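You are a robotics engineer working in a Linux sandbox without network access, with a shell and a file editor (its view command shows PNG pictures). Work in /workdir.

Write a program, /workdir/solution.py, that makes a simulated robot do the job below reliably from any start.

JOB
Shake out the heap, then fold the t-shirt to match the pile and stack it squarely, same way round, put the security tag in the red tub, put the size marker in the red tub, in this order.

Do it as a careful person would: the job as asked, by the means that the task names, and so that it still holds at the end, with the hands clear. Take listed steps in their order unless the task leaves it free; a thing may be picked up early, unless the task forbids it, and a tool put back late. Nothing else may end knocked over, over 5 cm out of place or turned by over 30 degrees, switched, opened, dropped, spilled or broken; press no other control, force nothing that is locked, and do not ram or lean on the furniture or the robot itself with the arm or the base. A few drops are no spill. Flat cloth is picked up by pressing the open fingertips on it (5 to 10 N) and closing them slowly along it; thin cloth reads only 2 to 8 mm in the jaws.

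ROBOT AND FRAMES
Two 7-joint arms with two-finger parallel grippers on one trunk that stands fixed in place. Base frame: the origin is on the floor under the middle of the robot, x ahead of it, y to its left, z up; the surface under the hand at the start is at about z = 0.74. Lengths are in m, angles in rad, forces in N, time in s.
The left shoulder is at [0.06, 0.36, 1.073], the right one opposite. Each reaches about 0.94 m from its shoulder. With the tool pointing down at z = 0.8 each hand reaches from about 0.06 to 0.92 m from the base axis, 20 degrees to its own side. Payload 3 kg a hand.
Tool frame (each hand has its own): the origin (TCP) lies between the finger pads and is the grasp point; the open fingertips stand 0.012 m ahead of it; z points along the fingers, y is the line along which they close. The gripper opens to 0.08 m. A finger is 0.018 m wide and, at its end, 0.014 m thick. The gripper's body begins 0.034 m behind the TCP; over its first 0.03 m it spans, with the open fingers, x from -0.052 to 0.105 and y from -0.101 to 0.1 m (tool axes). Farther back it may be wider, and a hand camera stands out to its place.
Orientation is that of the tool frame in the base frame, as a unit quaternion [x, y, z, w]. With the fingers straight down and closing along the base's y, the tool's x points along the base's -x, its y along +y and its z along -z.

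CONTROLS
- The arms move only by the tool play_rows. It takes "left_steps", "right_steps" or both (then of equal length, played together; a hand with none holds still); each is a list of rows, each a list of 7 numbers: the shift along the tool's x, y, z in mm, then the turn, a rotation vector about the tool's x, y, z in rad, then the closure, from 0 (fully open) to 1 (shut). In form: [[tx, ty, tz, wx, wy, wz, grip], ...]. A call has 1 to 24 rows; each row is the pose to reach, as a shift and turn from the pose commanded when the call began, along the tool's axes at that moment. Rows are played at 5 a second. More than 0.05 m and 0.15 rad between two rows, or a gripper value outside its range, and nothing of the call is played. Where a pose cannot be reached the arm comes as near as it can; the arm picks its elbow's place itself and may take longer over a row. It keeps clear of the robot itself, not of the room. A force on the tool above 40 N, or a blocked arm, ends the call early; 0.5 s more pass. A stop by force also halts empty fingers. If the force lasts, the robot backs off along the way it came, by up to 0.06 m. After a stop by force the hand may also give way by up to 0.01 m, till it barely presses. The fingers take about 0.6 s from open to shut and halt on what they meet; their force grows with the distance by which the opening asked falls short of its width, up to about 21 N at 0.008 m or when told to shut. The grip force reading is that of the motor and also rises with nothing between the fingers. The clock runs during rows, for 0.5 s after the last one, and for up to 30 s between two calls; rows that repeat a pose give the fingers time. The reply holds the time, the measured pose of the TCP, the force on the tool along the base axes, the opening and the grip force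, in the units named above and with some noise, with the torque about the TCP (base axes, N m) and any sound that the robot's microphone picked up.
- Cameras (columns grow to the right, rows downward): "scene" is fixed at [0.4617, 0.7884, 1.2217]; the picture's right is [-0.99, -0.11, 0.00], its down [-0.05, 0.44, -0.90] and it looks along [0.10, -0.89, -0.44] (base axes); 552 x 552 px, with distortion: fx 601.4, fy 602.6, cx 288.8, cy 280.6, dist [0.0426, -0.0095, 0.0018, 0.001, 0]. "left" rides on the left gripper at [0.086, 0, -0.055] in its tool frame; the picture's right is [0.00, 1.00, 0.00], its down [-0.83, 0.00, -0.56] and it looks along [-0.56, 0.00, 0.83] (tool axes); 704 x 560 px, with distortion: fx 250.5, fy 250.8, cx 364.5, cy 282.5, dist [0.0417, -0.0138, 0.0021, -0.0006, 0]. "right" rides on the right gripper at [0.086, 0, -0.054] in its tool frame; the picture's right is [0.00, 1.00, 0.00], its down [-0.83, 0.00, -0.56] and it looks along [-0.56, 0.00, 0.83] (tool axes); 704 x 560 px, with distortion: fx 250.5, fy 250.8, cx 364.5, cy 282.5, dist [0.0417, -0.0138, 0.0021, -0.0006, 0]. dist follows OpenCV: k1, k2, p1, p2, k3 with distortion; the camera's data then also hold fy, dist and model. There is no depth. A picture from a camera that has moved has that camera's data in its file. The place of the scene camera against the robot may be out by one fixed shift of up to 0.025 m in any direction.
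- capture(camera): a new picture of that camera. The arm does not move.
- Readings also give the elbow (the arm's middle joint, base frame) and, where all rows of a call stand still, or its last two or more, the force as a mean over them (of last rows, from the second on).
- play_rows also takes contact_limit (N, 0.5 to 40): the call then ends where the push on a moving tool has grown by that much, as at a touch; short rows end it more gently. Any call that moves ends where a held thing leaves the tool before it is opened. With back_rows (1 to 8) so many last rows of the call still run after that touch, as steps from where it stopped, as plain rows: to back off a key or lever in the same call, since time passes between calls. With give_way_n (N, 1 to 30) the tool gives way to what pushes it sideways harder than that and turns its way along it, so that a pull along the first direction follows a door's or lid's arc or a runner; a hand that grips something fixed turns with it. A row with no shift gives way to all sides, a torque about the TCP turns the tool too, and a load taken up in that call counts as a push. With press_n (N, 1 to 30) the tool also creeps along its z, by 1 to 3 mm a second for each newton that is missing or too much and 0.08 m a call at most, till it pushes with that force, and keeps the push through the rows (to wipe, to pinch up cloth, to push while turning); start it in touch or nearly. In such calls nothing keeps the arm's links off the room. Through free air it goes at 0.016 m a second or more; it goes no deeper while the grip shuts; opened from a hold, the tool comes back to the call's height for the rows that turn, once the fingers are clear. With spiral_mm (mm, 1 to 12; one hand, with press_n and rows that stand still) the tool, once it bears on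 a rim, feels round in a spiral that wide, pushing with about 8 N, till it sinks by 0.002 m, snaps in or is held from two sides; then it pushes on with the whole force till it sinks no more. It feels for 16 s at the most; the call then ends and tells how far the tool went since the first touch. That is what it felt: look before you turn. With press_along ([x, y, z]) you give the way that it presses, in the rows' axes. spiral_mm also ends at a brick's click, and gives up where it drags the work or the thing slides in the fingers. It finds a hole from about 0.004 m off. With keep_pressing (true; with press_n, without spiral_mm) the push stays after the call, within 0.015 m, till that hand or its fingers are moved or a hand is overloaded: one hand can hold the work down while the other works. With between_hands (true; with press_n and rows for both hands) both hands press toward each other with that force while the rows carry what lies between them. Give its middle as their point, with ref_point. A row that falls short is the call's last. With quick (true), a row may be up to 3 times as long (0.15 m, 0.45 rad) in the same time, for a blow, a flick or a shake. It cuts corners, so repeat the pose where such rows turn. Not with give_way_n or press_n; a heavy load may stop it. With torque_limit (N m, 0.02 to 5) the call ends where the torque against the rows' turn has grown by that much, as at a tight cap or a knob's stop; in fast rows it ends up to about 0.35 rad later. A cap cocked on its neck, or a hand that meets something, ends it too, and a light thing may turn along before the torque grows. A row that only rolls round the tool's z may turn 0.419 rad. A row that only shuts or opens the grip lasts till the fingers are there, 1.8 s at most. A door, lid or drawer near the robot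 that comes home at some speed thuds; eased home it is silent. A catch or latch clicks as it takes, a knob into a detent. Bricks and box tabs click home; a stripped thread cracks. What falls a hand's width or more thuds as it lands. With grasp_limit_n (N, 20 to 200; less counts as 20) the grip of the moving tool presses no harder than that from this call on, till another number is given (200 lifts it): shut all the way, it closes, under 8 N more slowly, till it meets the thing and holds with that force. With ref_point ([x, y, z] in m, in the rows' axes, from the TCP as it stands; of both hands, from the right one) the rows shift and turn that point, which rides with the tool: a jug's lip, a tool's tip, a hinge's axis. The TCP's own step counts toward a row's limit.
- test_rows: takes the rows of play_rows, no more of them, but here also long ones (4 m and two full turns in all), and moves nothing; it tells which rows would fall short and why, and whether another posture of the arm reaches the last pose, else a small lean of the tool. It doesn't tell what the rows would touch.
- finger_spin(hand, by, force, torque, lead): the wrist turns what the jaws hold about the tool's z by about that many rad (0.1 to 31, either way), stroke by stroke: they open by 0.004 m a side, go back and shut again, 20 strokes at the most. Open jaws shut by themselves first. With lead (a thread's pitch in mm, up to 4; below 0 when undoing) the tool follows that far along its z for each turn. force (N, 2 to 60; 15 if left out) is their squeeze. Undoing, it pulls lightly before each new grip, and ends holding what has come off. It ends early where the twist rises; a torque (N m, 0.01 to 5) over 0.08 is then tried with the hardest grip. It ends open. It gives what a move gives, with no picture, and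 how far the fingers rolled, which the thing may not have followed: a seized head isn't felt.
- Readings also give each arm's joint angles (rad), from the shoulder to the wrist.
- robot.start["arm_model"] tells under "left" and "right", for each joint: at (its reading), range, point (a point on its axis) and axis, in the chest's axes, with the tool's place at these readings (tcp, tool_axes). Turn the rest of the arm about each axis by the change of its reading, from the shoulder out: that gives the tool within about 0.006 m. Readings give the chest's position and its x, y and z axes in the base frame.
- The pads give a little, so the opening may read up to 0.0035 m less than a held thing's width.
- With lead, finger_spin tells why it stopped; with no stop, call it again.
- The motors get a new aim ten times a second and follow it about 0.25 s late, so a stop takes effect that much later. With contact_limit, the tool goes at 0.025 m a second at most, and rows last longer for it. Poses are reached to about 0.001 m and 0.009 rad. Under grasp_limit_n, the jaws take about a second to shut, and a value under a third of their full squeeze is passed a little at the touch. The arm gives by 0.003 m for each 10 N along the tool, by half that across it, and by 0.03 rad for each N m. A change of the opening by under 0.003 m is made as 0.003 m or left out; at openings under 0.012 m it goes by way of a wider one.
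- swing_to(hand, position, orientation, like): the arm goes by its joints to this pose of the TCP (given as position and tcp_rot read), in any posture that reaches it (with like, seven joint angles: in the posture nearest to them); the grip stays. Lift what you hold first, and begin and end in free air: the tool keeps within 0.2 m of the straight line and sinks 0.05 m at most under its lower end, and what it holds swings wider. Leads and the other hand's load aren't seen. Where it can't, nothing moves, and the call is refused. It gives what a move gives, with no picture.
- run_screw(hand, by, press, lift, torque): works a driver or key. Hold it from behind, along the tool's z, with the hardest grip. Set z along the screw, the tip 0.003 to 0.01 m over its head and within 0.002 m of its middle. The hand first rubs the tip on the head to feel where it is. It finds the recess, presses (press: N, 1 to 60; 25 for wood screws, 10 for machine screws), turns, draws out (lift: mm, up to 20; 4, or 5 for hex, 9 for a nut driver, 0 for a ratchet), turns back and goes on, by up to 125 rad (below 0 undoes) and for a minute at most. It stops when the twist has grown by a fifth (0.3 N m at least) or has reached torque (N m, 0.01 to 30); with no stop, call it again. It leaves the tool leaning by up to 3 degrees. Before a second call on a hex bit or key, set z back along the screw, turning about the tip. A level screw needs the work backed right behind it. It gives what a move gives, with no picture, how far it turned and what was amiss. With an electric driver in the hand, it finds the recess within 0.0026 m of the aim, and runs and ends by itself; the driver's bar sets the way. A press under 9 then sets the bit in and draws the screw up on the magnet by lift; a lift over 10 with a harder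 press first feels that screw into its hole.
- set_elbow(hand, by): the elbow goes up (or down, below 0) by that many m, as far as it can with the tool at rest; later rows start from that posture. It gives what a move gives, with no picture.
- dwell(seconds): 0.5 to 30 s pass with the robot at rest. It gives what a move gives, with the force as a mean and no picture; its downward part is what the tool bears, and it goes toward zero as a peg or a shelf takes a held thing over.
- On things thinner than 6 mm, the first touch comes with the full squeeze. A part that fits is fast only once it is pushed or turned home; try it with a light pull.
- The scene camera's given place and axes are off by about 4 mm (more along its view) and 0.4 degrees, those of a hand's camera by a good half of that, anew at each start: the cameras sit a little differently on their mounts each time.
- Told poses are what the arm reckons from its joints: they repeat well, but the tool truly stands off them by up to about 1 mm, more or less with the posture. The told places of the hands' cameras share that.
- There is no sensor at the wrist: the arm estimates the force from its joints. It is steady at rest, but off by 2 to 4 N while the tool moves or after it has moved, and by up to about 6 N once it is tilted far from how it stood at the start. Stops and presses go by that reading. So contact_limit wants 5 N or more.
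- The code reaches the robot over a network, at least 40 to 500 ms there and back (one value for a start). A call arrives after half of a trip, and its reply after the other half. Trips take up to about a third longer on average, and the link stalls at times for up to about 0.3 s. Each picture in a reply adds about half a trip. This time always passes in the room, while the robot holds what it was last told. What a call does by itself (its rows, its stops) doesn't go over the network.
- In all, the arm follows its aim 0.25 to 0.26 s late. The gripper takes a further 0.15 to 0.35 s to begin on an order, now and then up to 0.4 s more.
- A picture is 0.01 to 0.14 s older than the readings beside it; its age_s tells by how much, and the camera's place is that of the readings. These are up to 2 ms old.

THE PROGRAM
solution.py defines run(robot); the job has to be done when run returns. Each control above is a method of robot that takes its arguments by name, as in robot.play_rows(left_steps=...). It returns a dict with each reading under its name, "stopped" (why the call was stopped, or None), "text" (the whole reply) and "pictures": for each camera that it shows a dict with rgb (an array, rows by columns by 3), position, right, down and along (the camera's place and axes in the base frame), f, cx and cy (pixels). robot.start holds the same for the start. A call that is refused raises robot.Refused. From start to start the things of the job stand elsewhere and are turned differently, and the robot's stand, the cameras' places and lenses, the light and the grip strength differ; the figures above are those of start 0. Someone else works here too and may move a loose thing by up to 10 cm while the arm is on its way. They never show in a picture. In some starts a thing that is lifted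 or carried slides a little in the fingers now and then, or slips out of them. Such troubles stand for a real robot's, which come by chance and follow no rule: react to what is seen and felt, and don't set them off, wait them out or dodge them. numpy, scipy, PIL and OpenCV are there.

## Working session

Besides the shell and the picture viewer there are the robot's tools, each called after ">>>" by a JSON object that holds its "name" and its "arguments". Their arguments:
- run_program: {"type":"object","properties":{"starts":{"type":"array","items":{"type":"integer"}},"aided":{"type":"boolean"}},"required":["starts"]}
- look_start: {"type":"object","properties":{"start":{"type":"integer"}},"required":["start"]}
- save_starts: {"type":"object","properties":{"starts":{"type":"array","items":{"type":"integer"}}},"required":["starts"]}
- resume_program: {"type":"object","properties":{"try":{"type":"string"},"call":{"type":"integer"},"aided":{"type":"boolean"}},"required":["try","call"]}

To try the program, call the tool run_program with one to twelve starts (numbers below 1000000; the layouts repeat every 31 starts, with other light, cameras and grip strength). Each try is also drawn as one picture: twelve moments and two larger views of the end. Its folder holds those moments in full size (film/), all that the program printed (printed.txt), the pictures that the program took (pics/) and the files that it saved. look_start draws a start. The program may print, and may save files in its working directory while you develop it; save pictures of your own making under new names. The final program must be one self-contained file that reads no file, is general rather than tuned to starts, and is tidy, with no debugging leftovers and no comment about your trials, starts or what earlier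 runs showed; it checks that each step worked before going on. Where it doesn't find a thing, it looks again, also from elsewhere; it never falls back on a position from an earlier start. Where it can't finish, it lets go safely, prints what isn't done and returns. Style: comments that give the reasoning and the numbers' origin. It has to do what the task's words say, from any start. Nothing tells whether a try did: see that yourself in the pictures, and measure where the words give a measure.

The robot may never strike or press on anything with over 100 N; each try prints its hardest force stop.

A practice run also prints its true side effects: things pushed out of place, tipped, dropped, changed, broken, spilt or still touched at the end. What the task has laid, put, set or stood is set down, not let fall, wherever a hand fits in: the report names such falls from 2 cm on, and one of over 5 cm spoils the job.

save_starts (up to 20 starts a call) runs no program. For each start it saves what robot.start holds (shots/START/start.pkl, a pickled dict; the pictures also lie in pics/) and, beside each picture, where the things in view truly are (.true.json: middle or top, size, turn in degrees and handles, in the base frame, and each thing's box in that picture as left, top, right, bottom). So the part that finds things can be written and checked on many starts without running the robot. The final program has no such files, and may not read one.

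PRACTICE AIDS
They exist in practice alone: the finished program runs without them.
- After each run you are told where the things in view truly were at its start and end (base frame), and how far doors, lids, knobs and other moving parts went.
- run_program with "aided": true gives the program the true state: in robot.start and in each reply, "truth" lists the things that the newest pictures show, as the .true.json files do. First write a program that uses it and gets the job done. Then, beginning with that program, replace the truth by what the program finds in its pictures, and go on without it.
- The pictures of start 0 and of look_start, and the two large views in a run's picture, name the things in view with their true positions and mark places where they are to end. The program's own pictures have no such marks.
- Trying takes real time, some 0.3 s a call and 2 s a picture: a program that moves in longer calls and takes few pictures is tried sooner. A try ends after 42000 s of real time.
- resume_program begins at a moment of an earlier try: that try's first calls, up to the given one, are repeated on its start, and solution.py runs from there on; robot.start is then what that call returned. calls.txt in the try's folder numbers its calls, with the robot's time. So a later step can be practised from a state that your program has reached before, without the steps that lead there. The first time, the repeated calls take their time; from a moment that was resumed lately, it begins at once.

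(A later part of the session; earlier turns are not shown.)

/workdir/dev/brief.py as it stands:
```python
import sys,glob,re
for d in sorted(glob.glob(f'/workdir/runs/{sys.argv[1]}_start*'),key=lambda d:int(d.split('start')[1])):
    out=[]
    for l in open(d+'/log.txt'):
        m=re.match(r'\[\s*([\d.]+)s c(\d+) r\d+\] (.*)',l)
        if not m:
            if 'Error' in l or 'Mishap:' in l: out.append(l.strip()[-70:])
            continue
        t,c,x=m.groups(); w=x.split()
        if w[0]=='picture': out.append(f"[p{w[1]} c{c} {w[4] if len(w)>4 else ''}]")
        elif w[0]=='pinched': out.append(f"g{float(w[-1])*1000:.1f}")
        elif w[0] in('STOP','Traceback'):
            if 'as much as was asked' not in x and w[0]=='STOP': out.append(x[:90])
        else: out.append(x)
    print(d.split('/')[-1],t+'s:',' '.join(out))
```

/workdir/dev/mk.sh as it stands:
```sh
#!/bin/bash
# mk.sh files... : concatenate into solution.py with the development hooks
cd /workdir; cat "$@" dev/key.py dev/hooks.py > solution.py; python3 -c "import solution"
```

>>> {"name": "run_program", "arguments": {"starts": [13,27], "aided": true}}

```text
start 13: the program ran to its end; ended at 23 s after 11 calls; force stops 0; side effects: tee is still touched; picture: runs/019_start13/film.png
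truly, at the start (base frame, m): blue t-shirt middle [0.669, 0.293, 0.77], its own corners (two of the hem, then the upper outer ends) [[0.598, 0.285, 0.742], [0.653, 0.291, 0.741], [0.705, 0.191, 0.741], [0.609, 0.368, 0.741]], the middle of its top edge [0.755, 0.266, 0.744], 20% lying open; security tag middle [0.596, -0.206, 0.749], turned -172.0 degrees; red tub top [0.626, -0.321, 0.743], turned 93.0 degrees; size marker middle [0.482, -0.253, 0.75], turned -22.0 degrees; folded blue t-shirt middle [0.583, -0.065, 0.771], turned -84.0 degrees; folded blue t-shirt middle [0.594, -0.057, 0.75], turned -87.0 degrees; rim block pack middle [0.545, -0.599, 0.802], turned -85.0 degrees; red tub middle [0.626, -0.321, 0.762], turned 93.0 degrees; lint sheet pack middle [0.615, -0.599, 0.807], turned -86.0 degrees; lint sheet pack middle [0.545, -0.682, 0.807], turned -85.0 degrees; rim block pack middle [0.615, -0.682, 0.802], turned -94.0 degrees; display hook middle [0.735, -0.54, 0.807], turned -90.0 degrees
truly, at the end (base frame, m): blue t-shirt middle [0.783, 0.716, 0.768], its own corners (two of the hem, then the upper outer ends) [[0.726, 0.72, 0.785], [0.796, 0.735, 0.761], [0.76, 0.594, 0.741], [0.64, 0.785, 0.741]], the middle of its top edge [0.699, 0.673, 0.742], 27% lying open; security tag middle [0.596, -0.206, 0.749], turned -172.0 degrees; red tub top [0.626, -0.321, 0.743], turned 93.0 degrees; size marker middle [0.482, -0.253, 0.75], turned -22.0 degrees; red tub middle [0.626, -0.321, 0.762], turned 93.0 degrees; folded blue t-shirt middle [0.583, -0.065, 0.771], turned -84.0 degrees; folded blue t-shirt middle [0.594, -0.057, 0.75], turned -87.0 degrees; rim block pack middle [0.545, -0.599, 0.802], turned -85.0 degrees; lint sheet pack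 middle [0.615, -0.599, 0.807], turned -86.0 degrees
EXC   self.play(tracks, **({"quick": True} if quick else {}))
    ~~~~~~~~~^^^^^^^^^^^^^^^^^^^^^^^^^^^^^^^^^^^^^^^^^^^^^^
  File "solution.py", line 151, in play
    raise Mishap(f"the {hand} hand fell short")
<run_path>.Mishap: the left hand fell short

start 27: the program ran to its end; ended at 19 s after 11 calls; force stops 0; side effects: tee is still touched; picture: runs/019_start27/film.png
truly, at the start (base frame, m): blue t-shirt middle [0.651, 0.468, 0.77], its own corners (two of the hem, then the upper outer ends) [[0.722, 0.476, 0.742], [0.666, 0.469, 0.741], [0.615, 0.569, 0.741], [0.711, 0.392, 0.741]], the middle of its top edge [0.564, 0.494, 0.744], 20% lying open; security tag middle [0.518, -0.095, 0.749], turned -92.0 degrees; red tub top [0.647, 0.01, 0.743], turned -88.0 degrees; size marker middle [0.548, -0.036, 0.75], turned -142.0 degrees; lint sheet pack middle [0.615, -0.399, 0.807], turned -86.0 degrees; rim block pack middle [0.545, -0.399, 0.802], turned -85.0 degrees; display hook middle [0.735, -0.34, 0.807], turned -90.0 degrees; folded blue t-shirt middle [0.575, 0.213, 0.771], turned -82.0 degrees; folded blue t-shirt middle [0.586, 0.224, 0.75], turned -84.0 degrees; display hook middle [0.735, -0.4, 0.807], turned -90.0 degrees; lint sheet pack middle [0.545, -0.482, 0.807], turned -85.0 degrees; rim block pack middle [0.615, -0.482, 0.802], turned -94.0 degrees; display hook middle [0.735, -0.46, 0.807], turned -90.0 degrees; red tub middle [0.647, 0.01, 0.762], turned -88.0 degrees
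truly, at the end (base frame, m): blue t-shirt middle [0.77, 0.687, 0.766], its own corners (two of the hem, then the upper outer ends) [[0.835, 0.713, 0.741], [0.808, 0.692, 0.76], [0.67, 0.72, 0.741], [0.781, 0.643, 0.741]], the middle of its top edge [0.655, 0.634, 0.749], 28% lying open; security tag middle [0.518, -0.095, 0.749], turned -92.0 degrees; red tub top [0.647, 0.01, 0.743], turned -88.0 degrees; size marker middle [0.548, -0.036, 0.75], turned -142.0 degrees; rim block pack middle [0.545, -0.399, 0.802], turned -85.0 degrees; lint sheet pack middle [0.615, -0.399, 0.807], turned -86.0 degrees; lint sheet pack middle [0.545, -0.482, 0.807], turned -85.0 degrees; rim block pack middle [0.615, -0.482, 0.802], turned -94.0 degrees; display hook middle [0.735, -0.34, 0.807], turned -90.0 degrees; display hook middle [0.735, -0.4, 0.807], turned -90.0 degrees; display hook middle [0.735, -0.46, 0.807], turned -90.0 degrees
EXC   self.play(tracks, **({"quick": True} if quick else {}))
    ~~~~~~~~~^^^^^^^^^^^^^^^^^^^^^^^^^^^^^^^^^^^^^^^^^^^^^^
  File "solution.py", line 151, in play
    raise Mishap(f"the {hand} hand fell short")
<run_path>.Mishap: the left hand fell short
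```

```bash
cd /workdir; python3 dev/brief.py 019 | cut -c1-1800; for s in 13 27; do grep -B1 "^      " runs/019_start$s/moves.txt | cut -c1-420; done
```

```text
019_start13 23.4s: [p1 c3 0.2] [p2 c5 0.2] pile [ 0.578 -0.065] 0.106 0.213 0.178 ([0.583, -0.065], np.float64(0.105)) [p3 c7 0.2] heap [0.666 0.285] [0.669, 0.293, 0.77] <run_path>.Mishap: the left hand fell short
019_start27 19.2s: [p1 c3 0.2] [p2 c5 0.2] pile [0.572 0.213] 0.148 0.213 0.177 ([0.575, 0.213], np.float64(0.14)) [p3 c7 0.2] heap [0.649 0.471] [0.651, 0.468, 0.77] <run_path>.Mishap: the left hand fell short
11 23.4 {} | l n13 [0.8411, 0.7186, 0.822] gap 0.0076 F [0.2, 0.8, -1.5] q [-0.468, 1.414, -0.044, 0.501, 0.428, 0.955, -1.012]
      ['left hand out of reach, approached as far as the arm can: row 12 (row 12: the arm is stretched; short by 0.029 m and 0.087 rad)']
11 19.2 {} | l n13 [0.84, 0.7187, 0.8184] gap 0.0064 F [0.9, -1.4, 0.1] q [-0.511, 1.44, 0.105, 0.466, 0.26, 0.962, -0.977]
      ['left hand out of reach, approached as far as the arm can: row 12 (row 12: the arm is stretched; short by 0.028 m and 0.07 rad)']
```

```bash
cd /workdir && cat mk.sh && wc -l src/* && cat src/a_base.py
```

```text
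#!/bin/bash
# mk.sh [extra files] : development build
cd /workdir; (cat src/a_base.py src/b_vision.py src/c_job.py; [ -f src/d_small.py ] && cat src/d_small.py; echo; echo "DRY=False; ATTEMPTS=${ATTEMPTS:-2}"; cat /dev/null "$@" src/z_dev.py) > solution.py; python3 -c "import solution"
  176 src/a_base.py
  156 src/b_vision.py
  523 src/c_job.py
   19 src/dry.py
   47 src/z_dev.py
  921 total
import numpy as np
import cv2
from scipy.spatial.transform import Rotation

TABLE_Z = 0.74
TABLE_EDGE = 0.42
PILE_TOP = TABLE_Z + 0.042
SHOULDER = {"left": np.array([0.06, 0.36, 1.073]), "right": np.array([0.06, -0.36, 1.073])}
FINGERS_DOWN = np.diag([-1.0, 1.0, -1.0])
FULL_GAP = 0.08
OPEN, SHUT = 0.0, 1.0
UP = np.array([0.0, 0.0, 1.0])


class Mishap(Exception):
    """A step did not work; the text says what was seen or felt."""


def turn(vector):
    return Rotation.from_rotvec(vector).as_matrix()


def heading(angle):
    return np.array([np.cos(angle), np.sin(angle)])


def bearing(vector):
    return np.arctan2(vector[1], vector[0])


def left_of(direction):
    return np.array([-direction[1], direction[0]])


def wrap(angle):
    return (angle + np.pi) % (2 * np.pi) - np.pi


def length(vector):
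    return np.linalg.norm(vector, axis=-1)


def unit(vector):
    return vector / length(vector)


def at(xy, z):
    return np.array([xy[0], xy[1], z])


def opening(gap):
    return 1 - gap / FULL_GAP


def tool(yaw=0.0, lean=0.0):
    return turn([0, 0, yaw]) @ turn([0, -lean, 0]) @ FINGERS_DOWN


def wrist_span(hand, position, rot):
    flange = position - 0.207 * rot[:, 2] - SHOULDER[hand]
    along = flange @ rot[:, 2]
    return np.hypot(length(flange - along * rot[:, 2]) - 0.088, along)


def reaching(hand, position, rot):
    out = unit((position - SHOULDER[hand])[:2])
    for lean in np.arange(0, 1.01, 0.05):
        leaned = turn(lean * np.array([out[1], -out[0], 0])) @ rot
        if wrist_span(hand, position, leaned) < 0.70:
            break
    return leaned


def stretched_right(position, lean=None):
    if lean is None:
        lean = np.interp(position[2], [0.76, 0.8, 1.15], [0.65, 0.7, 1.15])
    return tool(bearing(position[:2] - SHOULDER["right"][:2]) + np.pi, -lean)


def left_yaw(xy, closing, later=0.0):
    middle = bearing(xy - SHOULDER["left"][:2]) - 0.78
    choices = bearing(closing) - np.pi / 2 + np.pi * np.arange(-3, 4)
    return min(choices, key=lambda yaw: max(abs(yaw - middle), abs(yaw + later + 0.7)))


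class Arms:
    def __init__(self, robot):
        self.robot = robot
        self.state = dict(robot.start)
        self.grip = {hand: float(np.clip(opening(self.gap(hand)), 0, 1)) for hand in SHOULDER}

    def position(self, hand):
        return np.array(self.state[hand + "_position"], float)

    def rotation(self, hand):
        return Rotation.from_quat(self.state[hand + "_tcp_rot"]).as_matrix()

    def gap(self, hand):
        return self.state[hand + "_finger_gap"]

    def call(self, control, **arguments):
        try:
            reply = getattr(self.robot, control)(**arguments)
        except self.robot.Refused as refusal:
            raise Mishap(f"{control} was refused: {refusal}")
        self.state.update(reply)
        return reply

    def look(self, camera):
        return self.call("capture", camera=camera)["pictures"][camera]

    def swing(self, hand, position, rot, like):
        self.call("swing_to", hand=hand, position=list(map(float, position)),
                  orientation=list(map(float, Rotation.from_matrix(rot).as_quat())), like=like)

    def subdivided(self, poses, scale):
        last = {hand: (self.position(hand), self.rotation(hand)) for hand in poses}
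        tracks = {hand: [] for hand in poses}
        for row in zip(*poses.values()):
            spins = {h: Rotation.from_matrix(last[h][1].T @ r).as_rotvec() for h, (_, r, _) in zip(poses, row)}
            size = max(max(length(p - last[h][0]) / 0.0495, length(spins[h]) / 0.145)
                       for h, (p, _, _) in zip(poses, row))
            parts = max(1, int(np.ceil(size / scale)))
            for hand, (p, r, g) in zip(poses, row):
                p0, r0 = last[hand]
                tracks[hand] += [(p0 + (p - p0) * k / parts, r0 @ turn(spins[hand] * k / parts), g)
                                 for k in range(1, parts + 1)]
                last[hand] = (p, r)
        return tracks

    def play(self, poses, **options):
        poses = self.subdivided(poses, 3 if options.get("quick") else 1)
        for first in range(0, len(next(iter(poses.values()))), 24):
            parts = {hand: track[first:first + 24] for hand, track in poses.items()}
            steps = {}
            for hand, part in parts.items():
                p0, r0 = self.position(hand), self.rotation(hand)
                steps[hand + "_steps"] = [
                    [*map(float, 1000 * r0.T @ (p - p0)),
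                     *map(float, Rotation.from_matrix(r0.T @ r).as_rotvec()), float(g)] for p, r, g in part]
                self.grip[hand] = part[-1][2]
            stopped = self.call("play_rows", **steps, **options)["stopped"]
            if stopped and "contact_limit" in options:
                return
            if stopped:
                raise Mishap(stopped)
            for hand, part in parts.items():
                p, r, _ = part[-1]
                askew = Rotation.from_matrix(r.T @ self.rotation(hand)).magnitude()
                if "press_n" not in options and (length(p - self.position(hand)) > 0.025 or askew > 0.2):
                    raise Mishap(f"the {hand} hand fell short")

    def move(self, **routes):
        now = {hand: (self.position(hand), self.rotation(hand), self.grip[hand]) for hand in routes}
        tracks = {hand: [] for hand in routes}
        quick = False
        for leg in zip(*routes.values()):
            goals, rows = {}, 1
            for hand, stop in zip(routes, leg):
                p, r, g, pace = (list(stop) + [None] * 4)[:4]
                p0, r0, g0 = now[hand]
                p = p0 if p is None else np.asarray(p, float)
                r = r0 if r is None else r
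                pace = pace or 0.045
                quick |= pace > 0.048
                spin = Rotation.from_matrix(r0.T @ r).as_rotvec()
                goals[hand] = (p, r, g0 if g is None else g, spin)
                rows = max(rows, int(np.ceil(length(p - p0) / pace)),
                           int(np.ceil(length(spin) / max(0.13, 2.9 * pace))))
            for hand, (p, r, g, spin) in goals.items():
                p0, r0, _ = now[hand]
                tracks[hand] += [(p0 + (p - p0) * k / rows, r0 @ turn(spin * k / rows), g)
                                 for k in range(1, rows + 1)]
                now[hand] = (p, r, g)
        self.play(tracks, **({"quick": True} if quick else {}))
```

```bash
cd /workdir && cat src/b_vision.py
```

```text
def project(picture, points):
    offset = np.asarray(points, float) - picture["position"]
    depth = offset @ picture["along"]
    x = offset @ picture["right"] / np.maximum(depth, 1e-3)
    y = offset @ picture["down"] / np.maximum(depth, 1e-3)
    k1, k2, p1, p2, k3 = picture["dist"]
    r2 = np.minimum(x * x + y * y, 3.6)
    radial = 1 + k1 * r2 + k2 * r2 ** 2 + k3 * r2 ** 3
    u = picture["f"] * (x * radial + 2 * p1 * x * y + p2 * (r2 + 2 * x * x)) + picture["cx"]
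    v = picture["fy"] * (y * radial + p1 * (r2 + 2 * y * y) + 2 * p2 * x * y) + picture["cy"]
    return np.where(((depth > 0.01) & (r2 < 3.6))[..., None], np.stack([u, v], -1), -1e4)


class TopView:
    def __init__(self, picture, centre, half, z=TABLE_Z + 0.004, cell=0.002, angle=0.0):
        self.cell = cell
        self.axes = np.array([heading(angle), left_of(heading(angle))])
        steps = [np.arange(-h, h, cell) for h in half]
        self.xy = centre + np.stack(np.meshgrid(*steps, indexing="ij"), -1) @ self.axes
        points = np.concatenate([self.xy, np.full(self.xy.shape[:2] + (1,), z)], -1)
        uv = project(picture, points).astype(np.float32)
        self.rgb = cv2.remap(picture["rgb"], uv[..., 0], uv[..., 1], cv2.INTER_LINEAR).astype(np.float32)

    def channels(self):
        return np.moveaxis(cv2.GaussianBlur(self.rgb, (0, 0), 0.7), -1, 0)

    def blue(self):
        r, g, b = self.channels()
        return ((b - r) / (b + r + 20) > 0.03) & (b > 1.08 * g)

    def region(self, corners):
        cells = (corners - self.xy[0, 0]) @ self.axes.T / self.cell
        mask = np.zeros(self.xy.shape[:2], np.uint8)
        return cv2.fillConvexPoly(mask, cv2.convexHull(np.round(cells[:, ::-1]).astype(np.int32)), 1) > 0

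    def blobs(self, mask, least):
        mask = cv2.morphologyEx(mask.astype(np.uint8), cv2.MORPH_OPEN, np.ones((3, 3), np.uint8))
        count, labels, stats, _ = cv2.connectedComponentsWithStats(mask)
        order = sorted(range(1, count), key=lambda k: -stats[k, cv2.CC_STAT_AREA])
        return [labels == k for k in order if stats[k, cv2.CC_STAT_AREA] * self.cell ** 2 >= least]


class Box:
    def __init__(self, points):
        centre, size, degrees = cv2.minAreaRect(points.astype(np.float32))
        self.centre = np.array(centre)
        along = heading(np.radians(degrees) + (np.pi / 2 if size[1] > size[0] else 0))
        self.along = along if along[0] >= 0 else -along
        self.across = left_of(self.along)
        self.long, self.wide = max(size), min(size)

    def corners(self, margin=0.0):
        return np.array([self.centre + i * (self.long / 2 + margin) * self.along
                         + j * (self.wide / 2 + margin) * self.across for i in (-1, 1) for j in (-1, 1)])

    def outside(self, points):
        offset = points - self.centre
        return np.maximum(abs(offset @ self.along) - self.long / 2, abs(offset @ self.across) - self.wide / 2)


def find_pile(picture):
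    view = TopView(picture, np.array([0.62, 0.1]), (0.3, 0.45), PILE_TOP)
    best, best_fill = None, 0.85
    for blob in view.blobs(view.blue(), 0.03):
        box = Box(view.xy[blob])
        fill = blob.sum() * view.cell ** 2 / (box.long * box.wide)
        if fill > best_fill and box.long < 0.28:
            best, best_fill = box, fill
    return best


BODY = np.array([[0, 0.144], [0.253, 0.152], [0.393, 0.133], [0.43, 0.05], [0.415, 0]])
SLEEVE = np.array([[0.253, 0.152], [0.24, 0.193], [0.333, 0.24], [0.393, 0.133]])


class Cloth:
    def __init__(self, picture, pile, z=TABLE_Z + 0.004):
        self.view = view = TopView(picture, np.array([0.62, 0.45]), (0.36, 0.55), z)
        eye = np.array(picture["position"])
        rim = pile.corners(0.018)
        seen_at = [eye[:2] + (rim - eye[:2]) * (eye[2] - z) / (eye[2] - h) for h in (TABLE_Z, PILE_TOP)]
        self.on_pile = view.region(np.vstack(seen_at))
        blobs = view.blobs(view.blue() & ~self.on_pile, 0.004)
        if not blobs:
            raise Mishap("the shirt is not in view")
        self.mask = blobs[0]
        self.points = view.xy[self.mask]
        self.area = len(self.points) * view.cell ** 2
        contours = cv2.findContours(self.mask.astype(np.uint8), cv2.RETR_EXTERNAL, cv2.CHAIN_APPROX_NONE)[0]
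        columns, rows = max(contours, key=len)[:, 0].T
        disk = cv2.getStructuringElement(cv2.MORPH_ELLIPSE, (51, 51)).astype(np.float32)
        cover = cv2.filter2D(self.mask.astype(np.float32), -1, disk / disk.sum(), borderType=cv2.BORDER_CONSTANT)
        cut = cv2.dilate(self.on_pile.astype(np.uint8), np.ones((7, 7), np.uint8))[rows, columns] > 0
        self.outline = view.xy[rows, columns][~cut]
        self.cover = cover[rows, columns][~cut]

    def best(self, score):
        return self.outline[np.argmax(score)]

    def corner(self, direction):
        return self.best(self.outline @ unit(direction) - 0.05 * self.cover)

    def inward(self, point):
        return unit(self.points[length(self.points - point) < 0.05].mean(0) - point)


class Fit:
    def __init__(self, cloth, angles):
        cell = 2 * cloth.view.cell
        xy = cloth.view.xy[::2, ::2]
        known = (~cloth.on_pile[::2, ::2] & (xy[..., 0] > TABLE_EDGE + 0.005)).astype(np.float32)
        covered = cloth.mask[::2, ::2] * known
        bare = known - covered
        best = np.inf
        for angle in angles:
            axes = np.array([heading(angle), left_of(heading(angle))])
            body, sleeves = np.zeros((2, 171, 171), np.float32)
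            for side in (1, -1):
                for shape, image in ((np.vstack([BODY, [0, 0]]), body), (SLEEVE, sleeves)):
                    cells = (shape * [1, side] - [0.215, 0]) @ axes / cell + 85
                    cv2.fillPoly(image, [np.round(16 * cells[:, ::-1]).astype(np.int32)], 1, shift=4)
            sleeves *= 1 - body
            missing = cv2.filter2D(bare, -1, body + 0.15 * sleeves, borderType=cv2.BORDER_CONSTANT)
            stray = covered.sum() - cv2.filter2D(covered, -1, body + sleeves, borderType=cv2.BORDER_CONSTANT)
            cost = (missing + stray) / body.sum()
            if cost.min() < best:
                best = cost.min()
                self.up, self.side = axes
                self.hem = xy.reshape(-1, 2)[cost.argmin()] - 0.215 * self.up
        self.misfit = best

    def point(self, up, side=0.0):
        return self.hem + up * self.up + side * self.side


def neck_seams(picture, neck, up, z=TABLE_Z + 0.006):
    view = TopView(picture, neck, (0.13, 0.1), z, 0.001, bearing(up))
    blue = view.blue()
    light = cv2.GaussianBlur(np.log(view.rgb.sum(-1) + 30), (0, 0), 1.0)
    dark = cv2.morphologyEx(light, cv2.MORPH_BLACKHAT, np.ones((9, 1), np.uint8))
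    dark *= cv2.erode(blue.astype(np.uint8), np.ones((9, 9), np.uint8))
    rows = np.arange(len(blue))[:, None]
    depth = np.where(blue, rows, 0).max(0) - rows
    offsets = np.arange(-36, 37, 4)
    front = back = 0.0
    for bend in (0.006, 0.009, 0.012, 0.015, 0.019):
        for tilt in (-0.36, -0.24, -0.12, 0, 0.12, 0.24, 0.36):
            along = [np.roll(dark, (-round(bend * d * d + tilt * d), -d), (0, 1)) for d in offsets]
            seam = np.percentile(along, 30, axis=0)[:, 45:-45]
            near = depth[:, 45:-45]
            back = max(back, seam[(near > 8) & (near < 26)].max(initial=0))
            if bend > 0.008:
                front = max(front, seam[(near > 31) & (near < 70)].max(initial=0))
    return front, back
```

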